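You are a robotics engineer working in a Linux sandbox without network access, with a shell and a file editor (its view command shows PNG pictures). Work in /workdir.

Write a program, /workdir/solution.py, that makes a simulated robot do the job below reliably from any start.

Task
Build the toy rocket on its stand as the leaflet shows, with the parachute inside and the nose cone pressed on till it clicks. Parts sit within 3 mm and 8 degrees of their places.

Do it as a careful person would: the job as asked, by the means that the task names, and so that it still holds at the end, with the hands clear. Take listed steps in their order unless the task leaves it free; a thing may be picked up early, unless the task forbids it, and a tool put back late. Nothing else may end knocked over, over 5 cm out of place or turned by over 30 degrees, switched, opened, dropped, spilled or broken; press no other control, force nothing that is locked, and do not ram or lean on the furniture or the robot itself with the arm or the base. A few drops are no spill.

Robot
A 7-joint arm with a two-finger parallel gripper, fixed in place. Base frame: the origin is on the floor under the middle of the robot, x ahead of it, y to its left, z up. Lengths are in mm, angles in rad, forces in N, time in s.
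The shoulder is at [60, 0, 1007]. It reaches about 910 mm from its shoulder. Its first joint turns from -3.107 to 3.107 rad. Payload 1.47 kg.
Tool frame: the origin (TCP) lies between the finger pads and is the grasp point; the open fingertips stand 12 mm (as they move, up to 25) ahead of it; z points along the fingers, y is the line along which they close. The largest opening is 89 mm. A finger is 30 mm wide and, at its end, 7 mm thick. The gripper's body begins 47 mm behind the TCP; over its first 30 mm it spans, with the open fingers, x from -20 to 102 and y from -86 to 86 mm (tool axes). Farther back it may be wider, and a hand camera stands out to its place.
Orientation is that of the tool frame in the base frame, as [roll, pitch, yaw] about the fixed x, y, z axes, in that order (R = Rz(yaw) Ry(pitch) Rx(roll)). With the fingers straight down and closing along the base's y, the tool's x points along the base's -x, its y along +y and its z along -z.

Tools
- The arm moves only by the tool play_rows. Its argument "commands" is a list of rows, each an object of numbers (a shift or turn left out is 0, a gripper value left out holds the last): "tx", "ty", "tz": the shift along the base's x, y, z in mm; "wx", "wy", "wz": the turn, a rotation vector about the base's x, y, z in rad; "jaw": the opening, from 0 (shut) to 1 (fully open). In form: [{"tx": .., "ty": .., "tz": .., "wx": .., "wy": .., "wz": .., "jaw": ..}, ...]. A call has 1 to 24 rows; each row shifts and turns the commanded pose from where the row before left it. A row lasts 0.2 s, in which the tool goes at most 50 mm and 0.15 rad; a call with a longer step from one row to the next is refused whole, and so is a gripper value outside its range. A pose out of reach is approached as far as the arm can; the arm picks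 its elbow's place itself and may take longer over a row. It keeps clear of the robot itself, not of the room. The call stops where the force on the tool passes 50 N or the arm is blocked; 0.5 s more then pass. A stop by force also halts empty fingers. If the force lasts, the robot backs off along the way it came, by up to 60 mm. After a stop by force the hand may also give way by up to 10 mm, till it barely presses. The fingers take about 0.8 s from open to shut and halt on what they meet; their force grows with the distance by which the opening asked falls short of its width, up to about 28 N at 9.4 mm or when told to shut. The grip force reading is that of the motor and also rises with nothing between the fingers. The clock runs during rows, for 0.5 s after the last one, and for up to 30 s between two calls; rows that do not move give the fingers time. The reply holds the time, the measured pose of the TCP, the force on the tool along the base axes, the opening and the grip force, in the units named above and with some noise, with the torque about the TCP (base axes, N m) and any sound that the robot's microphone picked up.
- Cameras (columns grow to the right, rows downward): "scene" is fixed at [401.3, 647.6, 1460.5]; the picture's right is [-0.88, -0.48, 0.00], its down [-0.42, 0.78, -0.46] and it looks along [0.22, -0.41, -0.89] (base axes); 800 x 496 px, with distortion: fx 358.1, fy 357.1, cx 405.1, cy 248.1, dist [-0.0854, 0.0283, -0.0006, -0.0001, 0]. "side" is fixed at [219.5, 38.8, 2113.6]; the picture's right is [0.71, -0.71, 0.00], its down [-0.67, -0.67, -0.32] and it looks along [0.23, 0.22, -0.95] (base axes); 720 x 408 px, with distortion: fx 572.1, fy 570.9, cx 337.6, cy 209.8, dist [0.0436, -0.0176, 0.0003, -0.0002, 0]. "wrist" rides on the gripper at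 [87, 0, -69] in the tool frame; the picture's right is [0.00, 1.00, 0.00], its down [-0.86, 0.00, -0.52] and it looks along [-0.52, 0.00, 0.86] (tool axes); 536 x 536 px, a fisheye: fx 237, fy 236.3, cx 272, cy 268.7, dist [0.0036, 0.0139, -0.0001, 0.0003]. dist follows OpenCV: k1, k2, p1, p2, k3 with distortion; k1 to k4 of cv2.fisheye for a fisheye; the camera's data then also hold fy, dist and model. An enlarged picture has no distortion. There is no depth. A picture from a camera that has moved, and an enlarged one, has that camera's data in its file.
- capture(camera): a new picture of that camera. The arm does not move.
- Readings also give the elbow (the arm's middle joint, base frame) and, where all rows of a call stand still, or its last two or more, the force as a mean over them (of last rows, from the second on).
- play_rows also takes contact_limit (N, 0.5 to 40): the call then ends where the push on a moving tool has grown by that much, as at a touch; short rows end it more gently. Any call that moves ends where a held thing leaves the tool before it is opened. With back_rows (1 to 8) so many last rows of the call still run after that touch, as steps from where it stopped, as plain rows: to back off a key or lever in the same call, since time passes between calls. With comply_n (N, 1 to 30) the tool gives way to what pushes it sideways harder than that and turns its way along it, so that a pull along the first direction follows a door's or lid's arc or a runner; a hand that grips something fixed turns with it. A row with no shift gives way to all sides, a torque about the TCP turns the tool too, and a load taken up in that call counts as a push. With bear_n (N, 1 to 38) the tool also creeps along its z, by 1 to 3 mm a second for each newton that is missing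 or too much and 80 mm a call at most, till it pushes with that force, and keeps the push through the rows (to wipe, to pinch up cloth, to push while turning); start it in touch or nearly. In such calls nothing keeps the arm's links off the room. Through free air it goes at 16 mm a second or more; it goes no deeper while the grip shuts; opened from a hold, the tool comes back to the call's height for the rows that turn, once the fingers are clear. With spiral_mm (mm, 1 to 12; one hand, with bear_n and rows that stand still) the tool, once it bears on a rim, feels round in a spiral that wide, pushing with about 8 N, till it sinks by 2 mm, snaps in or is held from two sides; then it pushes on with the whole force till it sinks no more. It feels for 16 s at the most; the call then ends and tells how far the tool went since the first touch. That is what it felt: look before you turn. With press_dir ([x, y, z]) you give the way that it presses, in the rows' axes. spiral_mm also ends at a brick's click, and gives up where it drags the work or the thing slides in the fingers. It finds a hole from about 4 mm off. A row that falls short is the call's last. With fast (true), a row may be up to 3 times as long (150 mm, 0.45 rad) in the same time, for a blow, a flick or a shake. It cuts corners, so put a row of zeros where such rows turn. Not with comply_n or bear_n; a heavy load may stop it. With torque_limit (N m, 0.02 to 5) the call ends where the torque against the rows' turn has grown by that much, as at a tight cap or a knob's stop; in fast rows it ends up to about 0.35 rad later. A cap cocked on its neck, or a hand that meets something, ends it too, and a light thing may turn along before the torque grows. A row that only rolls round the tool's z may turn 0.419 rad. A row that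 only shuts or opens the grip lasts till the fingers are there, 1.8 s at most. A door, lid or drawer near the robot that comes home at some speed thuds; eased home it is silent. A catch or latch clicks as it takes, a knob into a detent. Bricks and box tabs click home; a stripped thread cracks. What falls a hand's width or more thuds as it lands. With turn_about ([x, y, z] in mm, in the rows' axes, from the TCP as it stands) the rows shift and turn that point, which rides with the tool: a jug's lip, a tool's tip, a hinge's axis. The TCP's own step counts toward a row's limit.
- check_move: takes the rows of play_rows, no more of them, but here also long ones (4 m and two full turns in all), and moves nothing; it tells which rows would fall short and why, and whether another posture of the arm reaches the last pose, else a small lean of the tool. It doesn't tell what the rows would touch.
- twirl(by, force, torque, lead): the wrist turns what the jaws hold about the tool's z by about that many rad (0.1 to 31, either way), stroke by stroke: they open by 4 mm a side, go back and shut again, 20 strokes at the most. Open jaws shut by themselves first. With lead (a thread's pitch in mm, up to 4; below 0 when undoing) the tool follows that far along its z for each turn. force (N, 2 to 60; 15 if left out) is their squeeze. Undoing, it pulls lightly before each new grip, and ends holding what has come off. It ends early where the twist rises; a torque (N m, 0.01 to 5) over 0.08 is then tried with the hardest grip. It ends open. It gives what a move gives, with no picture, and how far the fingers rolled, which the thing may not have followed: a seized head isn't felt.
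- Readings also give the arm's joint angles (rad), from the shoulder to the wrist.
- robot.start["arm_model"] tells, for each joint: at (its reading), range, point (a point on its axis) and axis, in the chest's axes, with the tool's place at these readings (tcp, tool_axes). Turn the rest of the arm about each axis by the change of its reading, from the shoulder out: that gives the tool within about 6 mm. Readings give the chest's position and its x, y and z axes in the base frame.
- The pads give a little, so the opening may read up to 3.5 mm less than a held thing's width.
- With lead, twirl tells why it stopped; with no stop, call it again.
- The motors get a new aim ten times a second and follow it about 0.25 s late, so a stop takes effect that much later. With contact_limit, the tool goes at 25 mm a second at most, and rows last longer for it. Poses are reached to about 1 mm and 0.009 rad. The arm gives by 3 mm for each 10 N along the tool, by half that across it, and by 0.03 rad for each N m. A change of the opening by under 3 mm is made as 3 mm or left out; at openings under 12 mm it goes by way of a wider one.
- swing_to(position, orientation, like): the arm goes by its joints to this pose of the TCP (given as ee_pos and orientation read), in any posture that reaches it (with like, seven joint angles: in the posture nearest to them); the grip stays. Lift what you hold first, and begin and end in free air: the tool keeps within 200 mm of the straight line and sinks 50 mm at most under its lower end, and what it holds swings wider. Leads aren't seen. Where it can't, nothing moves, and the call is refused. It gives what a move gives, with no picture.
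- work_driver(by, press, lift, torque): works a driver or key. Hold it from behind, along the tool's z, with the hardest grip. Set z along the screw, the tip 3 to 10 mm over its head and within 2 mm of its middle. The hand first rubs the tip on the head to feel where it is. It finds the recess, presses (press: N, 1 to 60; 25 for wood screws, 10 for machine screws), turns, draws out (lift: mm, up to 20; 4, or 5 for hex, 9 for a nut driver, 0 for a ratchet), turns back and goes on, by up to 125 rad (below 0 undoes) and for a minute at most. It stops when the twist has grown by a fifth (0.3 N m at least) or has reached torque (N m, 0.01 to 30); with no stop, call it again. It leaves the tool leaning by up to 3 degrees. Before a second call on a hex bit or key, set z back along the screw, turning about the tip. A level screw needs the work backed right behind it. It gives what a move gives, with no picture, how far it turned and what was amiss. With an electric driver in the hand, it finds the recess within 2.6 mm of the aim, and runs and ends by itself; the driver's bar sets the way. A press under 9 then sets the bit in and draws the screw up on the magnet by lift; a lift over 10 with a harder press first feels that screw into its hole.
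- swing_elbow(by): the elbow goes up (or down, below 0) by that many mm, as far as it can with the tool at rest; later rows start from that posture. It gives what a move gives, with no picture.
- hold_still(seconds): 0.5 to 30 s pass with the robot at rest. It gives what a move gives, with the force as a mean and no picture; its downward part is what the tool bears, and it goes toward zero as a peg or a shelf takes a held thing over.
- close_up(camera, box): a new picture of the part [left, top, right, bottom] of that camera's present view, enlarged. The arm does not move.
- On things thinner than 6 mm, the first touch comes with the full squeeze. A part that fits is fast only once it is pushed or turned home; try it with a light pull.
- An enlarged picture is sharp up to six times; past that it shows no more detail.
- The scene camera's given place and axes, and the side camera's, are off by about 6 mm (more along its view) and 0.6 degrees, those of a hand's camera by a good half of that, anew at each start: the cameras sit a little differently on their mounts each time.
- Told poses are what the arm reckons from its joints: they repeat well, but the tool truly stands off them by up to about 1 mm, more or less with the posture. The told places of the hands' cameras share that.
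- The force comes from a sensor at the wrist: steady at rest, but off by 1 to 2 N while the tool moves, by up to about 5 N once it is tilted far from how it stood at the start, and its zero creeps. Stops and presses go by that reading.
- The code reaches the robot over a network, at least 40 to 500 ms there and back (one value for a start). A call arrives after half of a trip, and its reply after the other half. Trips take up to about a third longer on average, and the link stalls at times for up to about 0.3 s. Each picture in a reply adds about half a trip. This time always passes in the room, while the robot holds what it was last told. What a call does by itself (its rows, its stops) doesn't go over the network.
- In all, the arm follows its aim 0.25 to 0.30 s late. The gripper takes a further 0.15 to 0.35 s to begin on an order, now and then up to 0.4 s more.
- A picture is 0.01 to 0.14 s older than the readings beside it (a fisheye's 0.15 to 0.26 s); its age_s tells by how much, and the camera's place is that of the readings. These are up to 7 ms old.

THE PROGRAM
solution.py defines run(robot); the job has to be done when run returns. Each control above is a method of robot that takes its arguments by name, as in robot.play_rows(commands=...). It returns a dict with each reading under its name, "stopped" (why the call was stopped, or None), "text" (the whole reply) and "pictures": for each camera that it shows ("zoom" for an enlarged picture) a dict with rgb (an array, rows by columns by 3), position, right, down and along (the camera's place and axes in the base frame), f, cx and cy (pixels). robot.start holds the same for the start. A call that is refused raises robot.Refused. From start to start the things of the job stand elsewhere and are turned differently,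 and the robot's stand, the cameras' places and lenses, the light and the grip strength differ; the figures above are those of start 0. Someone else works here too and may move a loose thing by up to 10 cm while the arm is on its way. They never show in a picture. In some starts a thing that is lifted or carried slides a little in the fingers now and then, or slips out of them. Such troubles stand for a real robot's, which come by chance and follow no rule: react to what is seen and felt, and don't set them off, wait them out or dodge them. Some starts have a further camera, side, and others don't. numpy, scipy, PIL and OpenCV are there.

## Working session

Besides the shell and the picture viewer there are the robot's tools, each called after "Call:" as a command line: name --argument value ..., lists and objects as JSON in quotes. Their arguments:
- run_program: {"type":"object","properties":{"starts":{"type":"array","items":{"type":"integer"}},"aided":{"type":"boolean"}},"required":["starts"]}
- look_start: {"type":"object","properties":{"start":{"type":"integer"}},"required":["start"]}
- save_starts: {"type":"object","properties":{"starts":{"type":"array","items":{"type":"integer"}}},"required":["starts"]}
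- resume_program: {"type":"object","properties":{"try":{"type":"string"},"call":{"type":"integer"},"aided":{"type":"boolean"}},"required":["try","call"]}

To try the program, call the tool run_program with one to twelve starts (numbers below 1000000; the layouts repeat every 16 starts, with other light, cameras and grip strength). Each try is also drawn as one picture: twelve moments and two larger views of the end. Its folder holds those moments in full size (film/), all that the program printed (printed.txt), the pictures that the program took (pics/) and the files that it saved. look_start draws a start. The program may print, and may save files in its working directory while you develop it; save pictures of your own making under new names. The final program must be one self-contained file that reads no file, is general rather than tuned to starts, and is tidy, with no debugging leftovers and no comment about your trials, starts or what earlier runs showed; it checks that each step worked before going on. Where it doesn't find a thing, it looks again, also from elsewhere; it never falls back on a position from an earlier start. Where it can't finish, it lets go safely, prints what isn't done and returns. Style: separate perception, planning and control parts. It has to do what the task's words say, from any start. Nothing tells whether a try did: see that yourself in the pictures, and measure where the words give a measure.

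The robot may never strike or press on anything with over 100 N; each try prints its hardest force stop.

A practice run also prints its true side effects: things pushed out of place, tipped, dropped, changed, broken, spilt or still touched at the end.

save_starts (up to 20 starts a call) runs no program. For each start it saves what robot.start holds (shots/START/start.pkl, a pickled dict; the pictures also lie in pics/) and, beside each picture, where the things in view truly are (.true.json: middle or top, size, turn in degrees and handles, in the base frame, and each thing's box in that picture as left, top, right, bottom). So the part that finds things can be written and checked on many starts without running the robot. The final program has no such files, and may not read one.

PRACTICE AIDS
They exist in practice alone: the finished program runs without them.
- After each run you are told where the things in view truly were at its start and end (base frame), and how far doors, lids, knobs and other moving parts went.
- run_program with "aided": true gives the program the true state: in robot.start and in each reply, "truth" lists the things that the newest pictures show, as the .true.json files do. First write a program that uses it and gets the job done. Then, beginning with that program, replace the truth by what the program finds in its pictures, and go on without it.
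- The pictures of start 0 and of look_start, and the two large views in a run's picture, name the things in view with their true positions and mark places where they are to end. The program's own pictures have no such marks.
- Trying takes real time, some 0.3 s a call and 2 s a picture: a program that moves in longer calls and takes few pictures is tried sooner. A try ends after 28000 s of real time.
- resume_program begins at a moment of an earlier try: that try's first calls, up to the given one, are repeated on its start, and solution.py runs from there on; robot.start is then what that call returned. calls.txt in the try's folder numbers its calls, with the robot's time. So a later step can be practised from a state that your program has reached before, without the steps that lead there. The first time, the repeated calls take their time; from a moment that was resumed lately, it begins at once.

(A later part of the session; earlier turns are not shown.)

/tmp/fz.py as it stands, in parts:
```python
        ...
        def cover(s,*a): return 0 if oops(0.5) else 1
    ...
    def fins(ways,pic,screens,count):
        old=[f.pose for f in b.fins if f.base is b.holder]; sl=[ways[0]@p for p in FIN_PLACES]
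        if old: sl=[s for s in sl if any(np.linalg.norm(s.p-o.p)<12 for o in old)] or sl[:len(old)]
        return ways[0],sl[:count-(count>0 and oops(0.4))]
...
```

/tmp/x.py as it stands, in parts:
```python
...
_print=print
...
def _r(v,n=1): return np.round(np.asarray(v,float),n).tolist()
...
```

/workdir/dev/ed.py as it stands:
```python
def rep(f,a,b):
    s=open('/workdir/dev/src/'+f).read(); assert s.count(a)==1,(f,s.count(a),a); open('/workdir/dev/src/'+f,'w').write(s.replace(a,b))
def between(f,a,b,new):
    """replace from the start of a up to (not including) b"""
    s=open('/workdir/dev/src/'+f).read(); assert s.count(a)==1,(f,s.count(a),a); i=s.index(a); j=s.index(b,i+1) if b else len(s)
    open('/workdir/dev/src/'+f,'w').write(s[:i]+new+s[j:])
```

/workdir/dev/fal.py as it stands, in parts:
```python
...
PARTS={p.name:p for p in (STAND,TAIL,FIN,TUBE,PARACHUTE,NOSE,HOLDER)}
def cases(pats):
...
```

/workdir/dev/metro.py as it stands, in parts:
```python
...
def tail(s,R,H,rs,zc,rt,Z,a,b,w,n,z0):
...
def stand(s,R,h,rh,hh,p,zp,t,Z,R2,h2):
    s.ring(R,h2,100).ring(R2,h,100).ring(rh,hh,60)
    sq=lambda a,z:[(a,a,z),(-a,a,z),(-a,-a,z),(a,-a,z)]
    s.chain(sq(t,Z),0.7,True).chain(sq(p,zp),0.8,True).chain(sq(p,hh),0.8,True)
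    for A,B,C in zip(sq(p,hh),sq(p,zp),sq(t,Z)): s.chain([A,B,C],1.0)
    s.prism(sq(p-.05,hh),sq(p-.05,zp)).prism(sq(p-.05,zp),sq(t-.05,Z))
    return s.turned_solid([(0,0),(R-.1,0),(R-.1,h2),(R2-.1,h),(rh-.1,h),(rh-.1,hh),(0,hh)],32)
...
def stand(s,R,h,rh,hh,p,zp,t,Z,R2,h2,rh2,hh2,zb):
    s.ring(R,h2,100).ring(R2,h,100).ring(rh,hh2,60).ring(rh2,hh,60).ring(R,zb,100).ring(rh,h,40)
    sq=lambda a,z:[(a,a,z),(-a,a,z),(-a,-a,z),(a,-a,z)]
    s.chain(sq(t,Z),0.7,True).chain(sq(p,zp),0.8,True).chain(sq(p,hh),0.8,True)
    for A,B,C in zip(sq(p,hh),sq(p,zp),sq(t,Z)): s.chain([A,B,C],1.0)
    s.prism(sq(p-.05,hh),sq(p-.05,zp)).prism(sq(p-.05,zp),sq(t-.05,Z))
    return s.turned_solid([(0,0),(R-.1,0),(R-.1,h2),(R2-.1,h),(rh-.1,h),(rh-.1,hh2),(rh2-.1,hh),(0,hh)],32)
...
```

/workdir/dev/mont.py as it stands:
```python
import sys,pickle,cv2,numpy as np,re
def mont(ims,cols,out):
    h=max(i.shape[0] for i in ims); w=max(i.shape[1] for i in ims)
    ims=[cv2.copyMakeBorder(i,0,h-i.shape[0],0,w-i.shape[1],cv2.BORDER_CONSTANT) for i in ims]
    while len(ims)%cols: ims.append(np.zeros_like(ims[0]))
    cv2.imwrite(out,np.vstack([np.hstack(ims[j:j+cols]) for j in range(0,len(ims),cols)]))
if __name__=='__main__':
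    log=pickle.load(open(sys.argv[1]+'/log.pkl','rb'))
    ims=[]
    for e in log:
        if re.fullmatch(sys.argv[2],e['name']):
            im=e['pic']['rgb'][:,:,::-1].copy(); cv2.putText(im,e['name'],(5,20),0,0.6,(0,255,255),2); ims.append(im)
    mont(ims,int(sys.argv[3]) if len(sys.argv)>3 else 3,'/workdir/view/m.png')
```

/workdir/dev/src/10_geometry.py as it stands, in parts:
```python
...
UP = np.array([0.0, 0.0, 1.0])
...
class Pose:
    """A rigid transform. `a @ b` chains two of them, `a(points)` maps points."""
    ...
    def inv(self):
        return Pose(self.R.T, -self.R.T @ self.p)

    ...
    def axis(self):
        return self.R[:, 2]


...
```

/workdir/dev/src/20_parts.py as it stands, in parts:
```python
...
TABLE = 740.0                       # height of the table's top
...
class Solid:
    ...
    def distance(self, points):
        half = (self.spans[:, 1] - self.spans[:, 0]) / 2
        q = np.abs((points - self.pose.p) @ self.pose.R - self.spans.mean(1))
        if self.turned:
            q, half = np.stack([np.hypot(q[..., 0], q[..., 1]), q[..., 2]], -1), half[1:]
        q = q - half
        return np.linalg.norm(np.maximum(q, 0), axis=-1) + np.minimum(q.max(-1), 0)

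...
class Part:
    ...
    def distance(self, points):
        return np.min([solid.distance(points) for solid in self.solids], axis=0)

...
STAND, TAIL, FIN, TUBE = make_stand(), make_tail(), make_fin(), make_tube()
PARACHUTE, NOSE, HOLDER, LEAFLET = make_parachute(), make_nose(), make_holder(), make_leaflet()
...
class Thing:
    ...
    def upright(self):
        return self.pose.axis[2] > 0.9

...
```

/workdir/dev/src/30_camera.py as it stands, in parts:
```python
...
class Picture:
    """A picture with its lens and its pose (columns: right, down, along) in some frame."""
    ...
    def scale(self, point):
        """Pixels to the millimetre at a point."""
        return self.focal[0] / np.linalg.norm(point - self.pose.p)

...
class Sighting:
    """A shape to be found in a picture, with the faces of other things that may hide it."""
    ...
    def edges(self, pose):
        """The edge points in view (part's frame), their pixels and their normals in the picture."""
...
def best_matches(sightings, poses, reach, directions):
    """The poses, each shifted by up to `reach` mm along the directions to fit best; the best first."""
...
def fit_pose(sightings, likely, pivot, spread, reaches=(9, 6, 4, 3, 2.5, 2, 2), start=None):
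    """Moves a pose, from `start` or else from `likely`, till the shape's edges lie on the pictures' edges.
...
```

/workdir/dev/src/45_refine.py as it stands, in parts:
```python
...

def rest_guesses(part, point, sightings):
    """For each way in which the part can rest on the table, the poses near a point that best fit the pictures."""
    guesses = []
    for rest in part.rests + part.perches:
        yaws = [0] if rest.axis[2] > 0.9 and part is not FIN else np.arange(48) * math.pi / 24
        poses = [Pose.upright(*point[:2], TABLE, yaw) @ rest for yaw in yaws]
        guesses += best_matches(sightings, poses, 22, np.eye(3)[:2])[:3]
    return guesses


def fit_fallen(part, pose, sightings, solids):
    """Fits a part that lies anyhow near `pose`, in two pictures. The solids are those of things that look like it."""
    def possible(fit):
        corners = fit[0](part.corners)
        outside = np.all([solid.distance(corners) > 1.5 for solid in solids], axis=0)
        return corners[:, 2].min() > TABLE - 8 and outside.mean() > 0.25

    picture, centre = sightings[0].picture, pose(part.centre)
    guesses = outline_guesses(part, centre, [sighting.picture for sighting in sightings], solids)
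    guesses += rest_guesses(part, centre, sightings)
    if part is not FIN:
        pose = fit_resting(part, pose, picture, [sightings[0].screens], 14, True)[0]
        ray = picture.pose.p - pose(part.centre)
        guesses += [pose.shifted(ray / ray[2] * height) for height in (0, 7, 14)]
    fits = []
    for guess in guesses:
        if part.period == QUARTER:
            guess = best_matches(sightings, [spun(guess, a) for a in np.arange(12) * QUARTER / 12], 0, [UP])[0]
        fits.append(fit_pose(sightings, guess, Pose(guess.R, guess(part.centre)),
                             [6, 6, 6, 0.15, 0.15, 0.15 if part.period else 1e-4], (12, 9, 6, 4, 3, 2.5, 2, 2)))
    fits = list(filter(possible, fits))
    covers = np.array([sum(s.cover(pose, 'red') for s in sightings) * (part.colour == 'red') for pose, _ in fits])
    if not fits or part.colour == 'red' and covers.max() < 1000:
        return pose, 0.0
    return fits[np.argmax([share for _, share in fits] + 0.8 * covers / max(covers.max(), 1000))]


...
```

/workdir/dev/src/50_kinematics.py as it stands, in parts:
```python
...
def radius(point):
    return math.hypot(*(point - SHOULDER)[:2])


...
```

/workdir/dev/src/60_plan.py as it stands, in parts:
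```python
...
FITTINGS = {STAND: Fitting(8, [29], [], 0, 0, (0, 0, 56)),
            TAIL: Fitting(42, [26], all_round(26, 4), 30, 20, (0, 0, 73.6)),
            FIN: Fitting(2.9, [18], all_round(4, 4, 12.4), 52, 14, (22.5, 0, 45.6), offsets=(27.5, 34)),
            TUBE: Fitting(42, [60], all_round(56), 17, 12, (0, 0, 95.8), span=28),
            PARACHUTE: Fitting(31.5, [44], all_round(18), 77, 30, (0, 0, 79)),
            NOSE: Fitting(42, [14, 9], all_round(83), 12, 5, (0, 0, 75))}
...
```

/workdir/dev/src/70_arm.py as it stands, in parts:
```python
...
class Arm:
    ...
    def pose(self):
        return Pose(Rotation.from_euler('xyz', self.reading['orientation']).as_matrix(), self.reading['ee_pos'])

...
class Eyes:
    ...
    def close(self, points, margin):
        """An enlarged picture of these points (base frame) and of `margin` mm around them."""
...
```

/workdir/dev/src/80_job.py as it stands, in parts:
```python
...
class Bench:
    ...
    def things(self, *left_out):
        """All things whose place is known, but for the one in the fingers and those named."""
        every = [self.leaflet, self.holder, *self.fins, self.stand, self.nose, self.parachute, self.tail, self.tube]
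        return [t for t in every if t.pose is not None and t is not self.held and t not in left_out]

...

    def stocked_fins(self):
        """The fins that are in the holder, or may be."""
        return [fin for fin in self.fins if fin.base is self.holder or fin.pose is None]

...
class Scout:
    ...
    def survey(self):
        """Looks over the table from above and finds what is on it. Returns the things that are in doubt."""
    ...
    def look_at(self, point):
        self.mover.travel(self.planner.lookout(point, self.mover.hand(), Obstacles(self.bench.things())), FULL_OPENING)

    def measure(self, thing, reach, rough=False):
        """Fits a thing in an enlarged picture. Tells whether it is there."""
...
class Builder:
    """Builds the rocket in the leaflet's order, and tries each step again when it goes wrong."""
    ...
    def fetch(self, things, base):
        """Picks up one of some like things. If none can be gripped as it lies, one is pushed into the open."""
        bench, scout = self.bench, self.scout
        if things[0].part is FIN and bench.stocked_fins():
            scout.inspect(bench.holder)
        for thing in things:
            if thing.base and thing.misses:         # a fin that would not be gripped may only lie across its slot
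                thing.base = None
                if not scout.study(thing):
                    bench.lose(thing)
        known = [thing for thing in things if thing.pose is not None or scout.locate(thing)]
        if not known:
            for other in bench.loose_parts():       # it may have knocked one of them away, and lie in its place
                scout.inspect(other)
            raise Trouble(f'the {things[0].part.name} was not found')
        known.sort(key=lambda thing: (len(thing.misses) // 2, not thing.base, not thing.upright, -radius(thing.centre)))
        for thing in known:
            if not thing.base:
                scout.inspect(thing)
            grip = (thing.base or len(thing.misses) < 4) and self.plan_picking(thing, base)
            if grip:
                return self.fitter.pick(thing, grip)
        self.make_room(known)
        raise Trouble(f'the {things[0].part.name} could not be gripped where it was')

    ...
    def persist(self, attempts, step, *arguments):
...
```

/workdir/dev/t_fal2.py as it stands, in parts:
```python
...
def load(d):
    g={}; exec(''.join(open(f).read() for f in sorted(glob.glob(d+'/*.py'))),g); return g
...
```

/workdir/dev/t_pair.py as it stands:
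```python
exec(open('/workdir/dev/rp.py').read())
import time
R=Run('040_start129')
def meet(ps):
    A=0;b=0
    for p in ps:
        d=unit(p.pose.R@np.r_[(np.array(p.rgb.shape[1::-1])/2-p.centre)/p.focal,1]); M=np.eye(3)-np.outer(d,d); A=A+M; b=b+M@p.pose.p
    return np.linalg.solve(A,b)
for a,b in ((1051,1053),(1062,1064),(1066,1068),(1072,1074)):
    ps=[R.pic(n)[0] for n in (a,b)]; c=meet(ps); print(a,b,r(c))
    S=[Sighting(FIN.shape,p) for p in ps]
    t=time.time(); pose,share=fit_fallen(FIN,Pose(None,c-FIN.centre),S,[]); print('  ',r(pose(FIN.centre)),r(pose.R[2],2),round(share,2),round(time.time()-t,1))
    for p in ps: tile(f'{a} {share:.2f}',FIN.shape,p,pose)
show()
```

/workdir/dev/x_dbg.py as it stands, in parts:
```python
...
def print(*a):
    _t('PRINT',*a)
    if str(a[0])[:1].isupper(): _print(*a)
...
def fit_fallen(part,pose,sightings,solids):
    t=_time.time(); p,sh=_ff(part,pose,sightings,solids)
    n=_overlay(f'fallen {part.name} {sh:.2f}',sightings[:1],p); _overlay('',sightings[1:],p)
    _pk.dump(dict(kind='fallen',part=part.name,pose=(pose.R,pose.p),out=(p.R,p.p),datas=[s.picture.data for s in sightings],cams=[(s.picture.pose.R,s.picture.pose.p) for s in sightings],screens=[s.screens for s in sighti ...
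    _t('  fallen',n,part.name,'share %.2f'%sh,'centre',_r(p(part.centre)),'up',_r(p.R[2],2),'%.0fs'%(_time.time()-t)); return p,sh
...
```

View /workdir/view/m.png

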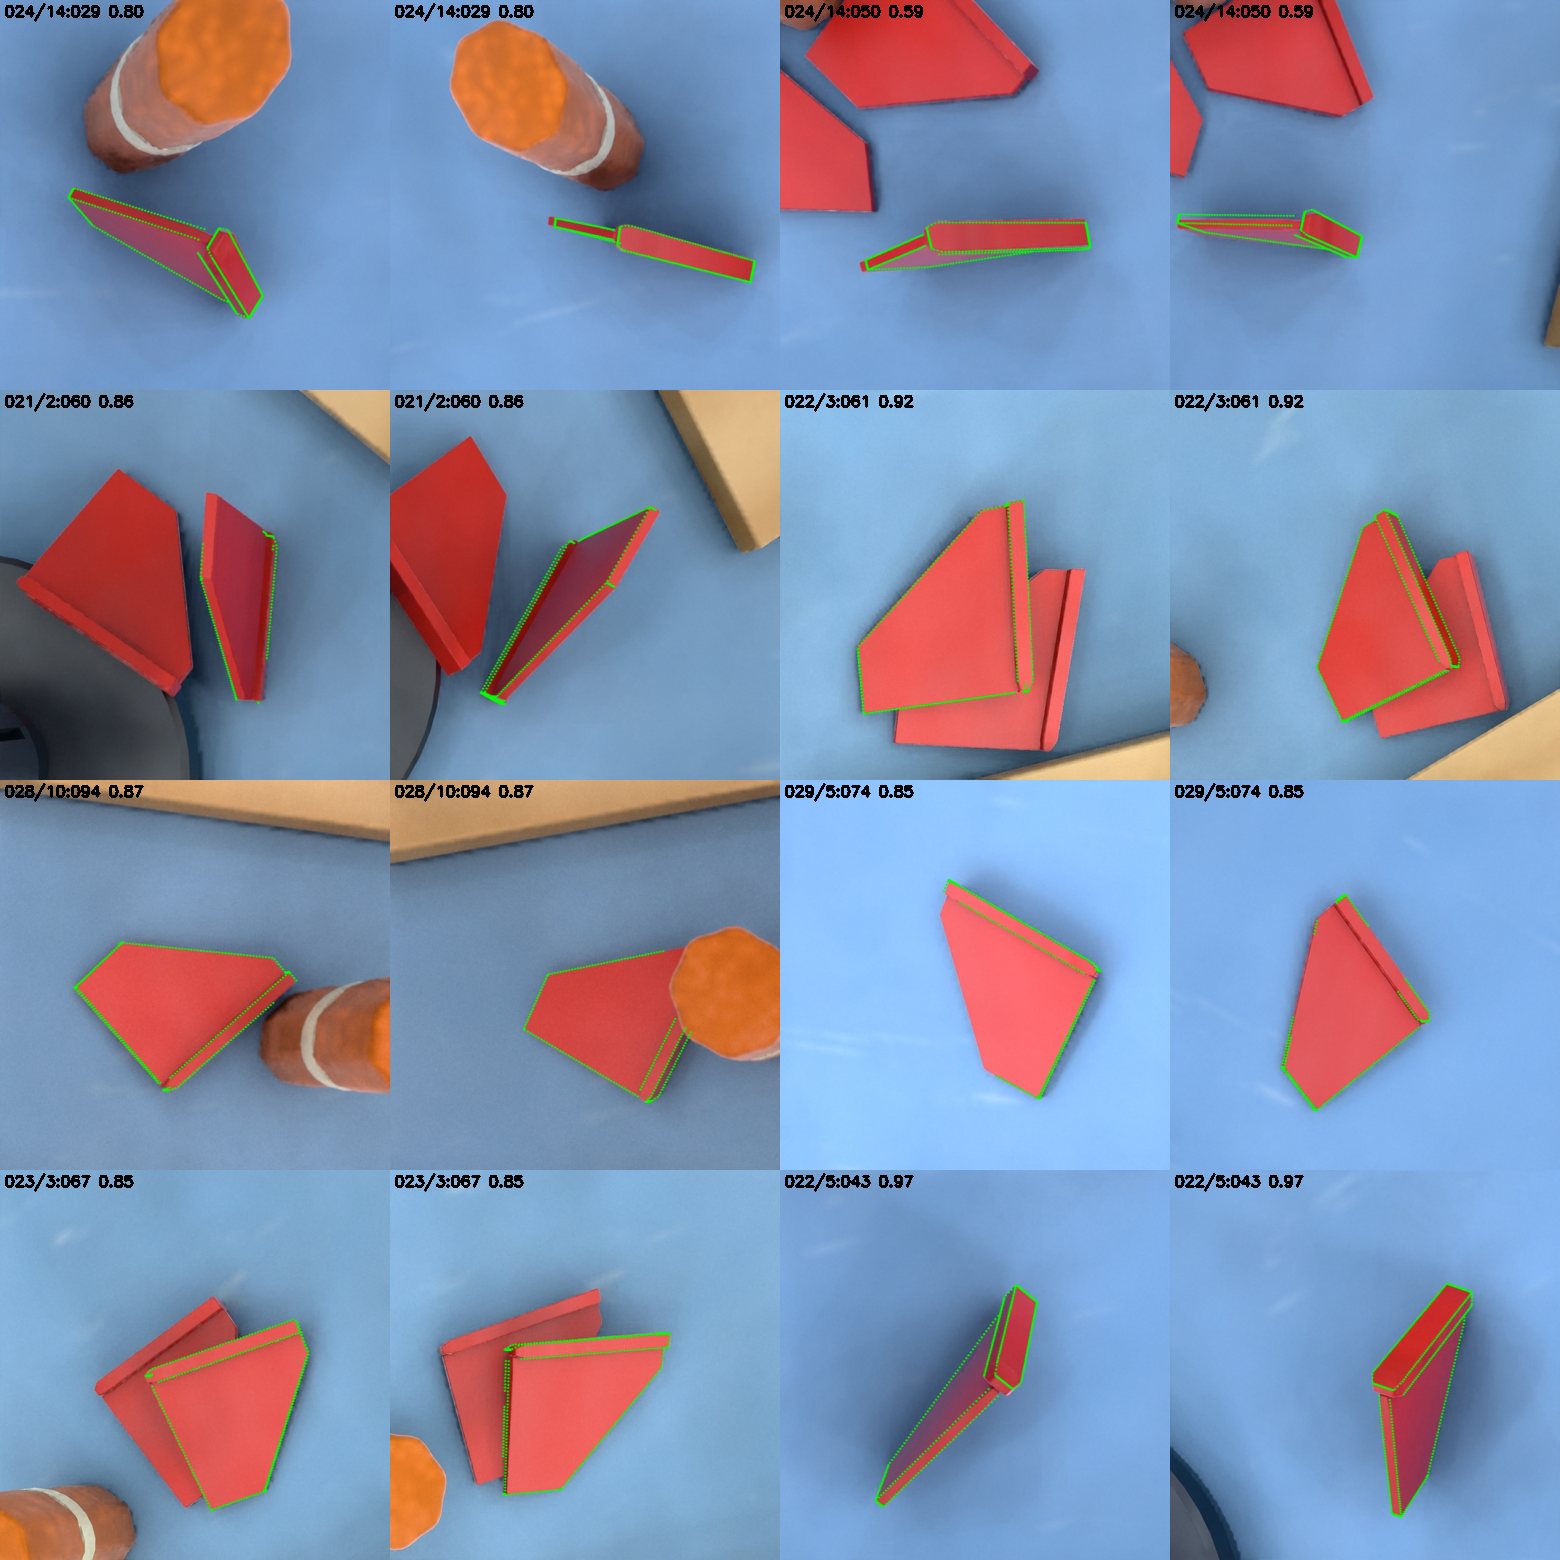

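```bash
cd /workdir/dev; python3 fal.py 032_start73:168 032_start73:362 032_start73:388 032_start74:30
```

```text
032/73:168 fin 0.57 [587.9 260.1 766.7] [ 1.   -0.02  0.05] 12s
032/73:362 fin 0.72 [590.6 257.6 762.4] [ 0.99 -0.12  0.09] 10s
032/73:388 fin 0.74 [588.7 258.2 764.5] [0.98 0.06 0.18] 10s
032/74:030 fin 0.56 [691.2 360.6 770.7] [-0.02 -0.01  1.  ] 8s
```

View /workdir/view/m.png

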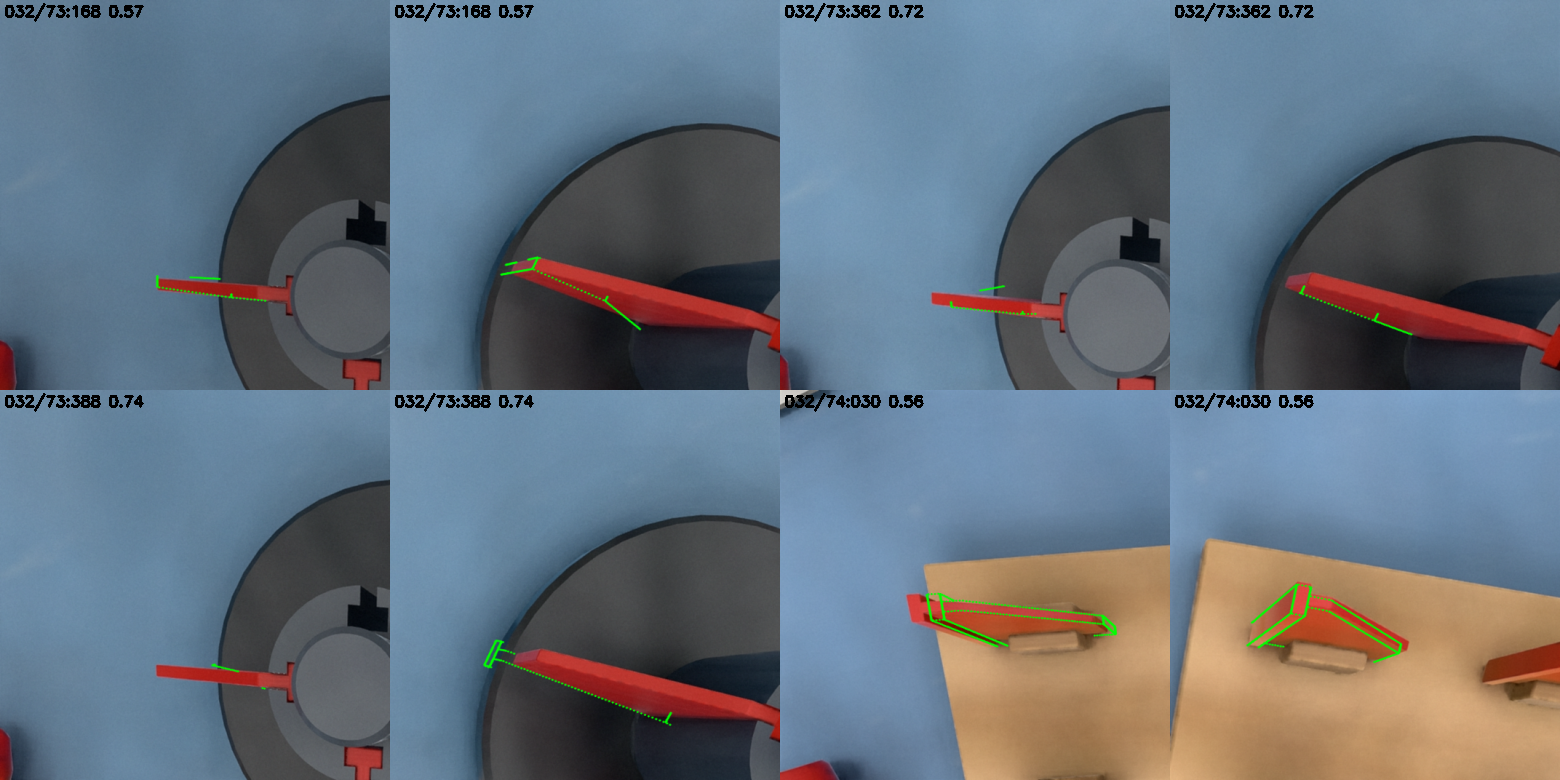

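```bash
cd /workdir/dev; cat x_dbg.py; cat > t_cov2.py <<'E'
from fal import *
vals=[]
for f in sorted(glob.glob('/workdir/runs/*/o*.pkl')):
    import os
    if os.path.getsize(f)<2.0e6: continue
    try: d=pickle.load(open(f,'rb'))
    except Exception: continue
    if d.get('kind')!='fallen' or 'solids' not in d or d['part'] not in('fin','nose cone'): continue
    P=PARTS[d['part']]; S=[Sighting(P.shape,Picture(a,Pose(*c)),[s]) for a,c,s in zip(d['datas'],d['cams'],d['screens'])]
    p=Pose(*d['out'][:2]); sh=d['out'][2] if len(d['out'])>2 else d.get('share')
    if sh is not None and sh>0.5: vals.append((round(sum(s.cover(p,'red') for s in S)),round(sum(s.cover(p,'red')/s.picture.scale(p.p)**2 for s in S)),f[14:-4],d['part'][:3],round(sh,2)))
vals.sort(); print(len(vals)); print(*vals[:10],sep='\n'); print(vals[len(vals)//2])
for d in cases(['032_start73:168','032_start73:362','032_start73:388']):
    p,sh=fit_fallen(d['P'],Pose(*d['pose']),d['S'],d['sol']); print(d['name'],sum(s.cover(p,'red') for s in d['S']))
E
ls -l /workdir/runs/032_start73/o168.pkl; timeout 560 python3 t_cov2.py
```

```text
# ---- development wrappers
import pickle as _pk, time as _time, traceback as _tb
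_LOG=open('trace.txt','w'); _N=[0]; _DEPTH=[0]; _CALLS=[0]
def _t(*a): _LOG.write(' '.join(str(x) for x in a)+'\n'); _LOG.flush()
_print=print
def print(*a):
    _t('PRINT',*a)
    if str(a[0])[:1].isupper(): _print(*a)
def _r(v,n=1): return np.round(np.asarray(v,float),n).tolist()
def _overlay(tag,sightings,pose):
    s=sightings[0]; im=s.picture.rgb[:,:,::-1].copy()
    im=(255*(im/255.)**0.7).astype(np.uint8)
    _,px,_=s.edges(pose)
    for u in px: cv2.circle(im,(int(u[0]*8),int(u[1]*8)),6,(0,255,0),-1,cv2.LINE_AA,3)
    cv2.putText(im,tag,(5,18),0,0.55,(0,255,255),2)
    _N[0]+=1; cv2.imwrite(f'o{_N[0]:03d}.jpg',im); return f'o{_N[0]:03d}'
_fr=fit_resting
def fit_resting(part,pose,picture,screens,reach,rough):
    t=_time.time(); p,sh=_fr(part,pose,picture,screens,reach,rough)
    n=_overlay(f'{part.name} {sh:.2f}',[Sighting(part.shape,picture,screens)],p) if reach>2 else ''
    if n: _pk.dump(dict(kind='rest',part=part.name,pose=(pose.R,pose.p),out=(p.R,p.p),data=picture.data,cam=(picture.pose.R,picture.pose.p),screens=list(screens),reach=reach,rough=rough),open(n+'.pkl','wb'))
    _t('  fit',n,part.name,'share %.2f'%sh,'at',_r(p.p),'yaw %.1f'%math.degrees(p.yaw),'axis',_r(p.axis,3),'moved',_r(p.p-pose.p))
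    return p,sh
_fh=fit_held
def fit_held(part,offset,picture,width,down):
    p,sh=_fh(part,offset,picture,width,down)
    n=_overlay(f'held {part.name} {sh:.2f}',[Sighting(part.shape,picture,[hand_shape(width).faces])],p)
    d=p@offset.inv()
    _pk.dump(dict(kind='held',part=part.name,pose=(offset.R,offset.p),out=(p.R,p.p),data=picture.data,cam=(picture.pose.R,picture.pose.p),width=width,down=down),open(n+'.pkl','wb'))
    _t('  held',n,part.name,'share %.2f'%sh,'slid',_r(d.p,2),'turn',_r(turn_vector(d.R),3))
    return p,sh
_call=Arm.call
def _call2(self,control,**k):
    try: st=_call(self,control,**k)
    except Trouble as e: _t('REFUSED',e); raise
    r=self.reading; _CALLS[0]+=1
    o={a:b for a,b in k.items() if a not in('commands','like','position','orientation')}
    rows=k.get('commands',[]); tot=[sum(x.get(a,0) for x in rows) for a in ('tx','ty','tz')]
    extra=[l for l in r['text'].split('\n') if ':' not in l or l.split(':')[0] not in ('t','ee_pos','orientation','ft_force','ft_torque','width','finger_force','joint angles','elbow','chest position','chest axes','mean force',"joints allow a turn about the tool's z of")]
    _t(f"#{_CALLS[0]} t{r['t']:.0f}",control[:9],len(rows),_r(tot),o or '',[x['jaw'] for x in rows if 'jaw' in x][:1] or '','->',_r(r['ee_pos']),'F',_r(self.force),'w',r['width'],'q',_r(r['joint angles'],1),'|',' '.join(extra)[:260])
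    return st
Arm.call=_call2
for _n in ('whole','close'):
    def _w(f):
        def g(self,*a,**k):
            r=f(self,*a,**k); _CALLS[0]+=1; return r
        return g
    setattr(Eyes,_n,_w(getattr(Eyes,_n)))
_fht=fit_height
def fit_height(part,seat,depth,picture,screens):
    h,sh=_fht(part,seat,depth,picture,screens)
    n=_overlay(f'height {part.name} {h:.1f} {sh:.2f}',[Sighting(part.shape,picture,screens)],seat.shifted(UP*h))
    _pk.dump(dict(kind='height',part=part.name,pose=(seat.R,seat.p),out=(seat.R,seat.p+UP*h),data=picture.data,cam=(picture.pose.R,picture.pose.p),screens=list(screens),depth=depth),open(n+'.pkl','wb'))
    _t('  height',n,part.name,'%.1f share %.2f'%(h,sh)); return h,sh
_ov=Scout.overview
def _ov2(self):
    v=_ov(self); _N[0]+=1; n=f'o{_N[0]:03d}'; cv2.imwrite(n+'.jpg',v.picture.rgb[:,:,::-1])
    _pk.dump(dict(kind='view',data=v.picture.data,cam=(v.picture.pose.R,v.picture.pose.p),open=v.open,things=[(t.part.name,t.pose.R,t.pose.p) for t in self.bench.things()],table=self.bench.table and self.bench.table.corners),open(n+'.pkl','wb'))
    _t('  view',n,*['%s %.2f/%.1f'%(t.part.name[:5],*Evidence(t.part,[v],self.bench.things(t)).score(t.pose)) for t in self.bench.things(self.bench.leaflet) if t.base is None and math.hypot(*(t.centre-v.picture.pose.p)[:2])<330]); return v
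Scout.overview=_ov2
_se=Evidence.search
def _se2(self,table):
    r=_se(self,table); _t('  search',self.part.name,*['%.2f%s%s'%(s,'U' if p.axis[2]>.9 else 'L',_r(p(self.part.centre)[:2],0)) for s,p in r[:3]]); return r
Evidence.search=_se2
_sw=Arm.swing
def _sw2(self,pose,joints):
    r=_sw(self,pose,joints)
    if np.abs(self.joints-joints).max()>0.15: _t('  swing wanted',_r(joints),'got',_r(self.joints))
    return r
Arm.swing=_sw2
for _c in (Builder,Fitter,Scout,Mover):
  for _n,_f in list(vars(_c).items()):
    if _n in ('advance','place_stand','secure','fetch','pick','insert','push_home','put_down','inspect','locate','survey','travel','park','study','nudge'):
        def _w(f,n):
            def g(self,*a,**k):
                _t('>>',n,*[(x[0] if isinstance(x,list) and x else x).part.name for x in a if isinstance(x[0] if isinstance(x,list) and x else x,Thing)])
                return f(self,*a,**k)
            return g
        setattr(_c,_n,_w(_f,_n))

_ff=fit_fallen
def fit_fallen(part,pose,sightings,solids):
    t=_time.time(); p,sh=_ff(part,pose,sightings,solids)
    n=_overlay(f'fallen {part.name} {sh:.2f}',sightings[:1],p); _overlay('',sightings[1:],p)
    _pk.dump(dict(kind='fallen',part=part.name,pose=(pose.R,pose.p),out=(p.R,p.p),datas=[s.picture.data for s in sightings],cams=[(s.picture.pose.R,s.picture.pose.p) for s in sightings],screens=[s.screens for s in sightings],solids=[(s.spans,s.turned,s.pose.R,s.pose.p) for s in solids]),open(n+'.pkl','wb'))
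    _t('  fallen',n,part.name,'share %.2f'%sh,'centre',_r(p(part.centre)),'up',_r(p.R[2],2),'%.0fs'%(_time.time()-t)); return p,sh
_pick=Fitter.pick
def _pick2(self,thing,grip):
    _t('  grip',thing.part.name[:4],'E%.0f'%grip.width if grip.by_edges else 'S','%.0f/%.0f'%(math.degrees(lean_of(thing.pose@grip.open)),math.degrees(lean_of(grip.shut))),'r%.0f'%radius(thing.centre))
    return _pick(self,thing,grip)
Fitter.pick=_pick2

_rb=Builder.build
def _rb2(self):
    try: return _rb(self)
    except Trouble: raise
    except Exception: _print(_tb.format_exc()); raise
Builder.build=_rb2
-rw-r--r-- 1 agent agent 1971630 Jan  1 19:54 /workdir/runs/032_start73/o168.pkl
0
Traceback (most recent call last):
  File "/workdir/dev/t_cov2.py", line 12, in <module>
    vals.sort(); print(len(vals)); print(*vals[:10],sep='\n'); print(vals[len(vals)//2])
                                                                     ~~~~^^^^^^^^^^^^^^
IndexError: list index out of range
```

```bash
cd /workdir/dev; cat > t_cov2.py <<'E'
from fal import *
import os
vals=[]
for f in sorted(glob.glob('/workdir/runs/*/o*.pkl')):
    if os.path.getsize(f)<1.5e6: continue
    try: d=pickle.load(open(f,'rb'))
    except Exception: continue
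    if d.get('kind')!='fallen' or 'solids' not in d or d['part'] not in('fin','nose cone'): continue
    P=PARTS[d['part']]; S=[Sighting(P.shape,Picture(a,Pose(*c)),[s]) for a,c,s in zip(d['datas'],d['cams'],d['screens'])]
    p=Pose(*d['out']); sh=fit_pose(S,p,p,[.01]*6,(2,))[1]
    if sh>0.5: vals.append((round(sum(s.cover(p,'red') for s in S)),sum(len(s.edges(p)[0]) for s in S),f[14:-4],d['part'][:3],round(sh,2)))
vals.sort(); print(len(vals)); print(*vals[:12],sep='\n'); print(vals[len(vals)//2])
for d in cases(['032_start73:168','032_start73:362','032_start73:388']):
    p,sh=fit_fallen(d['P'],Pose(*d['pose']),d['S'],d['sol']); print(d['name'],sum(s.cover(p,'red') for s in d['S']),sum(len(s.edges(p)[0]) for s in d['S']))
E
timeout 560 python3 t_cov2.py
```

```text
179
(-25000, 300, '024_start3/o173', 'nos', 0.56)
(-6928, 204, '024_start3/o300', 'nos', 0.69)
(-6614, 207, '023_start5/o179', 'nos', 0.58)
(-6585, 212, '023_start5/o282', 'nos', 0.52)
(-6553, 208, '023_start5/o166', 'nos', 0.57)
(-6453, 210, '023_start5/o249', 'nos', 0.56)
(-6177, 222, '024_start3/o293', 'nos', 0.52)
(-5913, 197, '024_start3/o210', 'nos', 0.56)
(5650, 703, '032_start73/o030', 'fin', 0.97)
(7615, 812, '028_start9/o034', 'fin', 0.88)
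(7776, 631, '028_start9/o057', 'fin', 0.54)
(7943, 799, '032_start74/o036', 'fin', 0.53)
(47030, 746, '023_start12/o077', 'fin', 0.91)
032/73:168 2407.3741403704835 192
032/73:362 1407.7927504083002 111
032/73:388 1299.7789114789762 176
```

```bash
cd /workdir/dev; python3 - <<'E'
from ed import *
between('45_refine.py','def rest_guesses','def fit_fallen','''def rest_guesses(part, point, sightings):
    """For each way in which the part can rest, the poses near a point that best fit the pictures.

    It may rest on the table, or as high as the plates of the holder and the stand.
    """
    guesses = []
    for rest, floor in itertools.product(part.rests + part.perches, (TABLE, TABLE + 13)):
        yaws = [0] if rest.axis[2] > 0.9 and part is not FIN else np.arange(48) * math.pi / 24
        poses = [Pose.upright(*point[:2], floor, yaw) @ rest for yaw in yaws]
        guesses += best_matches(sightings, poses, 22, np.eye(3)[:2])[:3]
    return guesses


''')
between('45_refine.py','''    fits = list(filter(possible, fits))''','def fit_held','''    fits = list(filter(possible, fits)) or [(pose, 0.0)]
    covers = np.array([sum(s.cover(pose, 'red') for s in sightings) * (part.colour == 'red') for pose, _ in fits])
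    best = np.argmax([share for _, share in fits] + 0.8 * covers / max(covers.max(), 1000))
    return fits[best] if part.colour != 'red' or covers[best] > 4000 else (pose, 0.0)


''')
rep('80_job.py','''    def stocked_fins(self):''','''    def on_holder(self, thing):
        """Whether a thing stands in the holder or lies on it."""
        spot = thing.centre * [1, 1, 0] + UP * (TABLE + 6)
        return self.holder.pose is not None and HOLDER.distance(self.holder.pose.inv()(spot)) < 0

    def stocked_fins(self):''')
rep('80_job.py','''        """Picks up one of some like things. If none can be gripped as it lies, one is pushed into the open."""
''','''        """Picks up one of some like things. If none can be gripped as it lies, one is pushed into the open.

        One that lies about is taken first, so that no other can fall on it.
        """
''')
rep('80_job.py','''        known.sort(key=lambda thing: (len(thing.misses) // 2, not thing.base, not thing.upright, -radius(thing.centre)))
''','''        known.sort(key=lambda thing: (len(thing.misses) // 2, bench.on_holder(thing), not thing.base,
                                      not thing.upright, -radius(thing.centre)))
''')
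E
python3 fal.py 032_start73:168 032_start73:362 032_start73:388 032_start74:30 032_start74:36 028_start9:57 021_start2:60 024_start14:50; python3 t_pair.py
```

```text
032/73:168 fin 0.00 [602.  280.  765.6] [0. 0. 1.] 21s
032/73:362 fin 0.00 [606.  280.  765.6] [0. 0. 1.] 20s
032/73:388 fin 0.00 [602.  280.  765.6] [0. 0. 1.] 22s
032/74:030 fin 0.97 [689.4 361.4 779.1] [-0.01  0.    1.  ] 16s
032/74:036 fin 0.91 [688.6 361.5 780.7] [-0.01  0.01  1.  ] 18s
028/9:057 fin 0.54 [710.8  53.5 782.2] [ 0.02 -0.01  1.  ] 21s
021/2:060 fin 0.36 [509.2 264.  756.3] [-0.07  0.99 -0.14] 20s
024/14:050 fin 0.59 [542.  344.  747.7] [-0.67 -0.   -0.74] 19s
1051 1053 [540.5, 287.3, 778.8]
   [516.5, 275.8, 773.5] [1.0, -0.02, 0.01] 0.37 17.1
1062 1064 [517.0, 271.3, 761.1]
   [509.5, 274.3, 767.0] [0.0, 0.0, 1.0] 0.93 15.6
1066 1068 [508.7, 268.5, 780.7]
   [509.3, 274.4, 767.1] [0.0, -0.0, 1.0] 0.89 17.6
1072 1074 [529.0, 244.3, 783.2]
   [505.3, 252.1, 768.7] [1.0, -0.01, 0.01] 0.69 16.1
```

```bash
cd /workdir/dev; (OMP_NUM_THREADS=1 nohup timeout 14000 python3 t_fal2.py 0 > /tmp/f0.txt 2>&1; OMP_NUM_THREADS=1 nohup timeout 14000 python3 t_fal2.py 1 > /tmp/f1.txt 2>&1) > /dev/null 2>&1 & 
cd /workdir/dev; cat x_nudge.py | head -30; grep -n "class Kinematics" -A16 src/50_kinematics.py; grep -n "class Arm" -A22 src/70_arm.py; grep -n "class Eyes" -A32 src/70_arm.py; cat build.sh
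```

```text
# ---- practice only: refuses the first grip on each fallen part, to try the nudge
_pp=Builder.plan_picking; _nudged=set()
def _pp2(self,thing,base=None):
    if _done.get(id(thing)) and id(thing) not in _nudged and not thing.base:
        _nudged.add(id(thing)); return None
    return _pp(self,thing,base)
Builder.plan_picking=_pp2
_ng=Fitter.nudge
def _ng2(self,thing,tool,shift):
    _t('  nudging',thing.part.name,'from',_r(thing.centre),'up',_r(thing.pose.R[2],2),'to',_r(thing.centre+shift),'lean %.0f'%math.degrees(lean_of(tool))); return _ng(self,thing,tool,shift)
Fitter.nudge=_ng2
35:class Kinematics:
36-    """The arm's joints, from the model that the robot gives."""
37-
38-    def __init__(self, start):
39-        model = start['arm_model']
40-        chest = np.array(start['chest position'], float)
41-        self.rest, self.limits = np.array(model['at']), np.array(model['range']) + [0.04, -0.04]
42-        self.points, self.axes = np.array(model['point']) + chest, unit(model['axis'])
43-        self.tool = Pose(Rotation.from_matrix(np.array(model['tool_axes']).T).as_matrix(), model['tcp'] + chest)
44-
45-    def forward(self, joints):
46-        """The tool's pose, and a point and the axis of each joint."""
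47-        turns = turn(self.axes * (joints - self.rest)[:, None])
48-        R, p, points, axes = np.eye(3), np.zeros(3), [], []
49-        for rotation, point, axis in zip(turns, self.points, self.axes):
50-            points.append(R @ point + p)
51-            axes.append(R @ axis)
34:class Arm:
35-    """Moves the tool, and keeps the last readings."""
36-
37-    def __init__(self, robot):
38-        self.robot = robot
39-        self.reading = robot.start
40-        self.aim = self.pose
41-        self.heard = ''
42-
43-    @property
44-    def pose(self):
45-        return Pose(Rotation.from_euler('xyz', self.reading['orientation']).as_matrix(), self.reading['ee_pos'])
46-
47-    @property
48-    def joints(self):
49-        return np.array(self.reading['joint angles'], float)
50-
51-    @property
52-    def stance(self):
53-        q = self.joints
54-        return stance_of(self.aim, q[0] + q[2] - q[6] - azimuth(self.aim.p) if abs(q[6]) > 2 else 0.0)
55-
56-    @property
130:class Eyes:
131-    """Takes pictures and gives them their best known pose in the base frame."""
132-
133-    def __init__(self, robot, arm):
134-        self.robot, self.arm = robot, arm
135-        self.lens = robot.start['pictures']['wrist']
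136-        self.mount = CAMERA_MOUNT
137-        self.calibrated = False
138-        self.offsets = []
139-
140-    def _posed(self, data):
141-        """The hand camera's picture, and the tool's pose when it was taken."""
142-        tool = Picture(data).pose @ CAMERA_MOUNT.inv()
143-        self.offsets = self.offsets[-11:] + [self.arm.pose.p - tool.p]
144-        tool = tool.shifted(np.median(self.offsets, axis=0))
145-        return Picture(data, tool @ self.mount), tool
146-
147-    def whole(self):
148-        return self._posed(self.robot.capture(camera='wrist')['pictures']['wrist'])[0]
149-
150-    def calibrate(self):
151-        """Measures how the camera sits on the hand, by the open fingers, unless that is done."""
152-        if self.calibrated:
153-            return
154-        finger = np.array([[15, 52, 10], [-15, 44, 10], [-15, 44, -22], [8, 58, -24]])
155-        pictures = [self.close(self.arm.pose(finger * [1, side, 1]), 12)[0] for side in (-1, 1)]
156-        mount, share = fit_mount(pictures, self.arm.width)
157-        if share > 0.6:
158-            self.mount, self.calibrated = mount, share > 0.8
159-
160-    def close(self, points, margin):
161-        """An enlarged picture of these points (base frame) and of `margin` mm around them."""
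162-        view = Picture(self.lens, self.arm.pose @ self.mount)
#!/bin/bash
# usage: build.sh [extra file appended after the sources]; x_none.py gives the clean program
cd /workdir/dev
if [ "$1" = x_none.py ]; then cat src/*.py | grep -v '#TRACE$' > /workdir/solution.py; else cat src/*.py $1 > /workdir/solution.py; fi
python3 -m py_compile /workdir/solution.py
```

Call:
save_starts --starts '[129]'

```text
shots/129: start.pkl, pics/000_scene.true.json, pics/000_wrist.true.json, pics/000_side.true.json
```

```bash
cd /workdir/dev; cat > x_129.py <<'E'

# ---- practice only: takes up a try in which the tail and some fins are already fitted
_init=Builder.__init__
def _init2(self,robot):
    old=_pk.load(open('/workdir/shots/129/start.pkl','rb'))
    for k in ('arm_model','chest position'): robot.start.setdefault(k,old[k])
    _init(self,robot)
Builder.__init__=_init2
def _build2(self):
    b,s=self.bench,self.scout
    s.survey()
    b.tail.pose=None
    for f in b.fins: f.pose=f.base=None
    b.stand.pose=Pose.upright(426,325,TABLE,0)
    s.look_at(b.stand.centre)
    b.tail.place=FITTINGS[TAIL].places[0]; b.tail.base=b.stand; b.tail.home=True; b.tail.pose=b.stand.pose@b.tail.place
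    _print('tail',s.measure(b.tail,14,True),_r(b.tail.pose.p))
    pic,tool=s.eyes.close(b.stand.pose(STAND.skin),25)
    cov=[Sighting(FIN.shape,pic,[b.tail.faces]).cover(b.tail.pose@p,'red') for p in FITTINGS[FIN].places]; _print('cover',_r(cov,0))
    for f,k in zip(b.fins,np.argsort(cov)[::-1][:2]):
        f.base,f.place,f.home,f.slack=b.tail,FITTINGS[FIN].places[k],True,1.0; f.pose=b.tail.pose@f.place
    for f in b.fins[2:]: f.trail=np.array([520,250,TABLE])
    for things, base in self.steps[1:]:
        self.persist(10 + 5 * len(things), self.complete, things, base)
Builder.build=_build2
E
cat x_dbg.py x_129.py > /tmp/x.py; bash build.sh /tmp/x.py; sed -n 190,194p /workdir/runs/040_start129/calls.txt
```

```text
190 290.4 s play_rows
191 292.3 s play_rows
192 295.0 s swing_to
193 295.1 s capture
194 295.4 s close_up
```

Call:
resume_program --try "040_start129" --call 193 --aided true

```text
start 129: the program ran to its end; ended at 867 s after 327 calls; force stops 0; side effects: none; picture: runs/042_start129/film.png
truly, at the start (base frame, mm): rocket stand middle [426.0, 325.0, 768.0], turned -51.0 degrees; tail section middle [332.0, 397.0, 776.0], turned 64.0 degrees; rocket fin middle [538.0, 145.0, 778.0], turned -49.0 degrees; rocket fin middle [587.0, 187.0, 778.0], turned -49.0 degrees; rocket fin middle [594.0, 82.0, 778.0], turned -49.0 degrees; rocket fin middle [642.0, 124.0, 778.0], turned -49.0 degrees; body tube middle [342.0, 571.0, 787.0], turned 151.0 degrees; rolled parachute middle [226.0, 427.0, 771.0], turned 74.0 degrees; nose cone middle [245.0, 522.0, 759.0], turned -64.0 degrees; fin holder middle [589.0, 136.0, 752.0], turned -49.0 degrees; leaflet middle [626.0, 458.0, 873.0], turned -59.0 degrees
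truly, at the end (base frame, mm): rocket stand middle [426.0, 325.0, 768.0], turned -51.0 degrees; tail section middle [426.0, 325.0, 802.0], turned 39.0 degrees; rocket fin middle [454.0, 348.0, 795.0], turned 39.0 degrees; rocket fin middle [449.0, 297.0, 796.0], turned -51.0 degrees; rocket fin middle [403.0, 353.0, 795.0], turned 129.0 degrees; rocket fin middle [398.0, 302.0, 795.0], turned -141.0 degrees; body tube middle [426.0, 325.0, 869.0], turned 129.0 degrees; rolled parachute middle [427.0, 327.0, 871.0], turned 38.0 degrees; nose cone middle [426.0, 325.0, 942.0], turned -114.0 degrees; leaflet middle [626.0, 458.0, 873.0], turned -59.0 degrees; fin holder middle [590.0, 136.0, 752.0], turned -49.0 degrees
tail True [426.6, 324.4, 767.7]
cover [-293.0, -608.0, 546.0, 2258.0]
Trying again: the fin slipped out of the fingers
Trying again: the fin has slid in the fingers
The rocket is built.
```

```bash
cd /workdir; grep -E "^>> (locate|study|pick|park|insert|nudge|put_down)|fallen|grip |PRINT [A-Z]" runs/042_start129/trace.txt | cut -c1-110 | head -50
```

```text
>> park
>> locate fin
>> study fin
  fallen o010 fin share 0.91 centre [509.0, 275.3, 766.8] up [-0.0, -0.0, 1.0] 18s
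>> locate fin
>> study fin
  fallen o013 fin share 0.91 centre [502.8, 254.7, 764.4] up [1.0, -0.0, 0.0] 18s
  grip fin E48 32/32 r527
>> pick fin
>> park
>> put_down
  grip fin S 0/0 r611
>> pick fin
>> insert tail section
>> park
  grip fin S 0/90 r517
>> pick fin
>> park
>> put_down
PRINT Trying again: the fin slipped out of the fingers
>> park
>> locate fin
>> study fin
  fallen o032 fin share 0.68 centre [563.3, 109.1, 756.3] up [-0.08, 1.0, 0.0] 19s
  grip fin E48 58/32 r515
>> pick fin
>> park
>> put_down
  grip fin S 0/0 r607
>> pick fin
>> insert tail section
PRINT Trying again: the fin has slid in the fingers
>> insert tail section
>> park
  grip body S 0/0 r637
>> pick body tube
>> insert tail section
>> park
  grip para S 0/0 r458
>> pick parachute
>> insert body tube
>> park
  grip nose S 16/84 r554
>> pick nose cone
>> insert body tube
>> park
PRINT The rocket is built.
```

View /workdir/runs/042_start129/film.png

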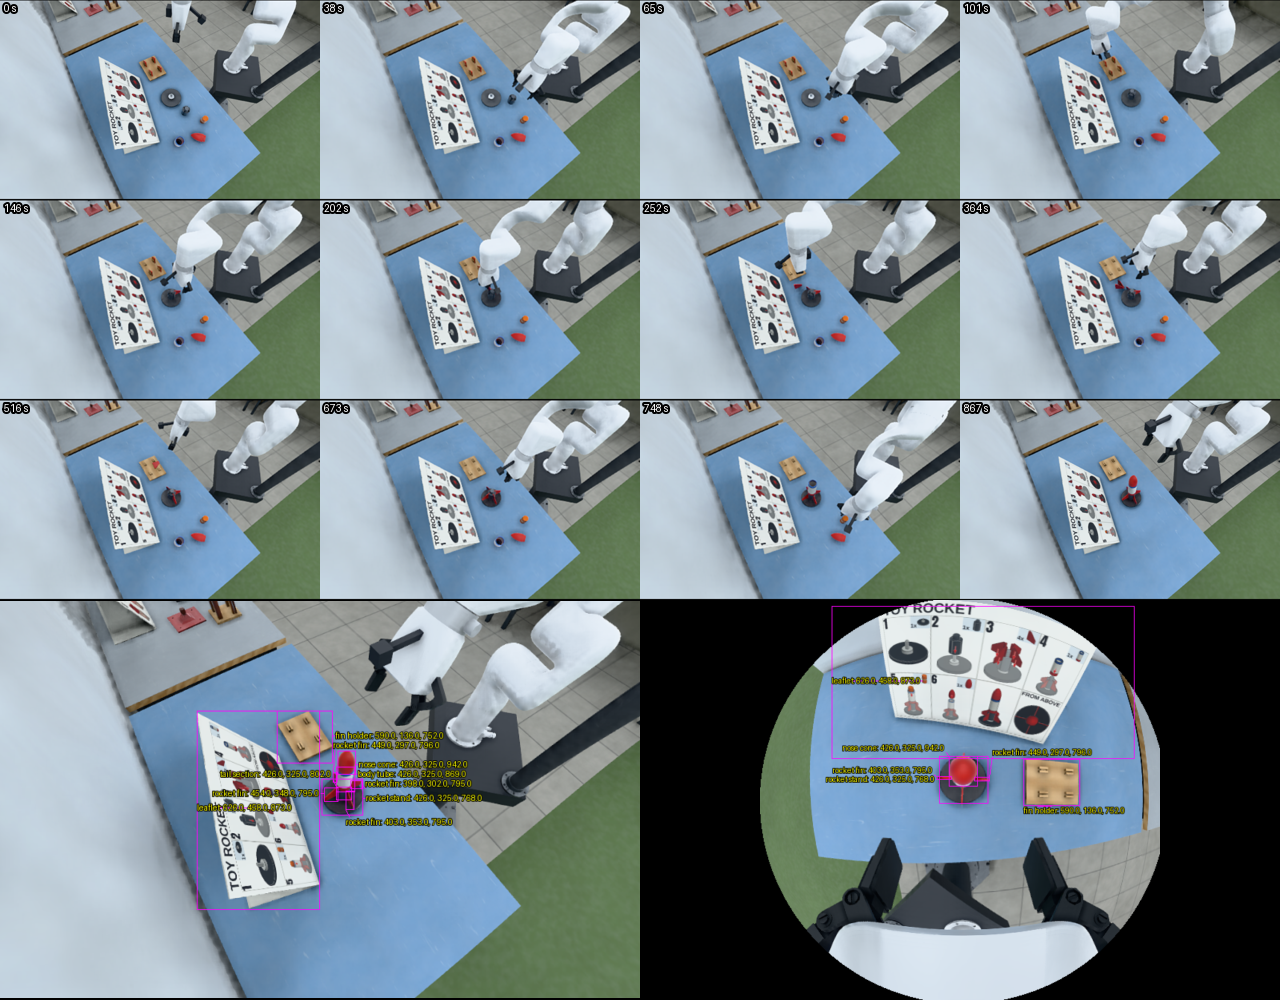

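```bash
cd /workdir/dev; cat x_dbg.py x_drop.py > /tmp/x.py; cat >> /tmp/x.py <<'E'
_DROPS={'fin':1}; _STOP_AFTER='fin'
E
bash build.sh /tmp/x.py; cat /tmp/f0.txt
```

```text
021_start2/o046 fin diff 71.9 share 0.00 0.55 [510. 247. 766.] [0. 0. 1.] [509. 272. 750.] [-0.26  0.96 -0.08]
022_start3/o061 fin diff 70.7 share 0.16 0.92 [624. 182. 748.] [-0.72 -0.15 -0.68] [623. 182. 746.] [-0.18  0.98 -0.08]
022_start5/o043 fin diff 1.6 share 0.97 0.97 [561. 221. 752.] [-0.64 -0.   -0.77] [561. 221. 751.] [-0.65 -0.   -0.76]
024_start14/o029 fin diff 4.9 share 0.80 0.80 [570. 388. 747.] [-0.68 -0.   -0.74] [570. 388. 751.] [-0.65 -0.   -0.76]
```

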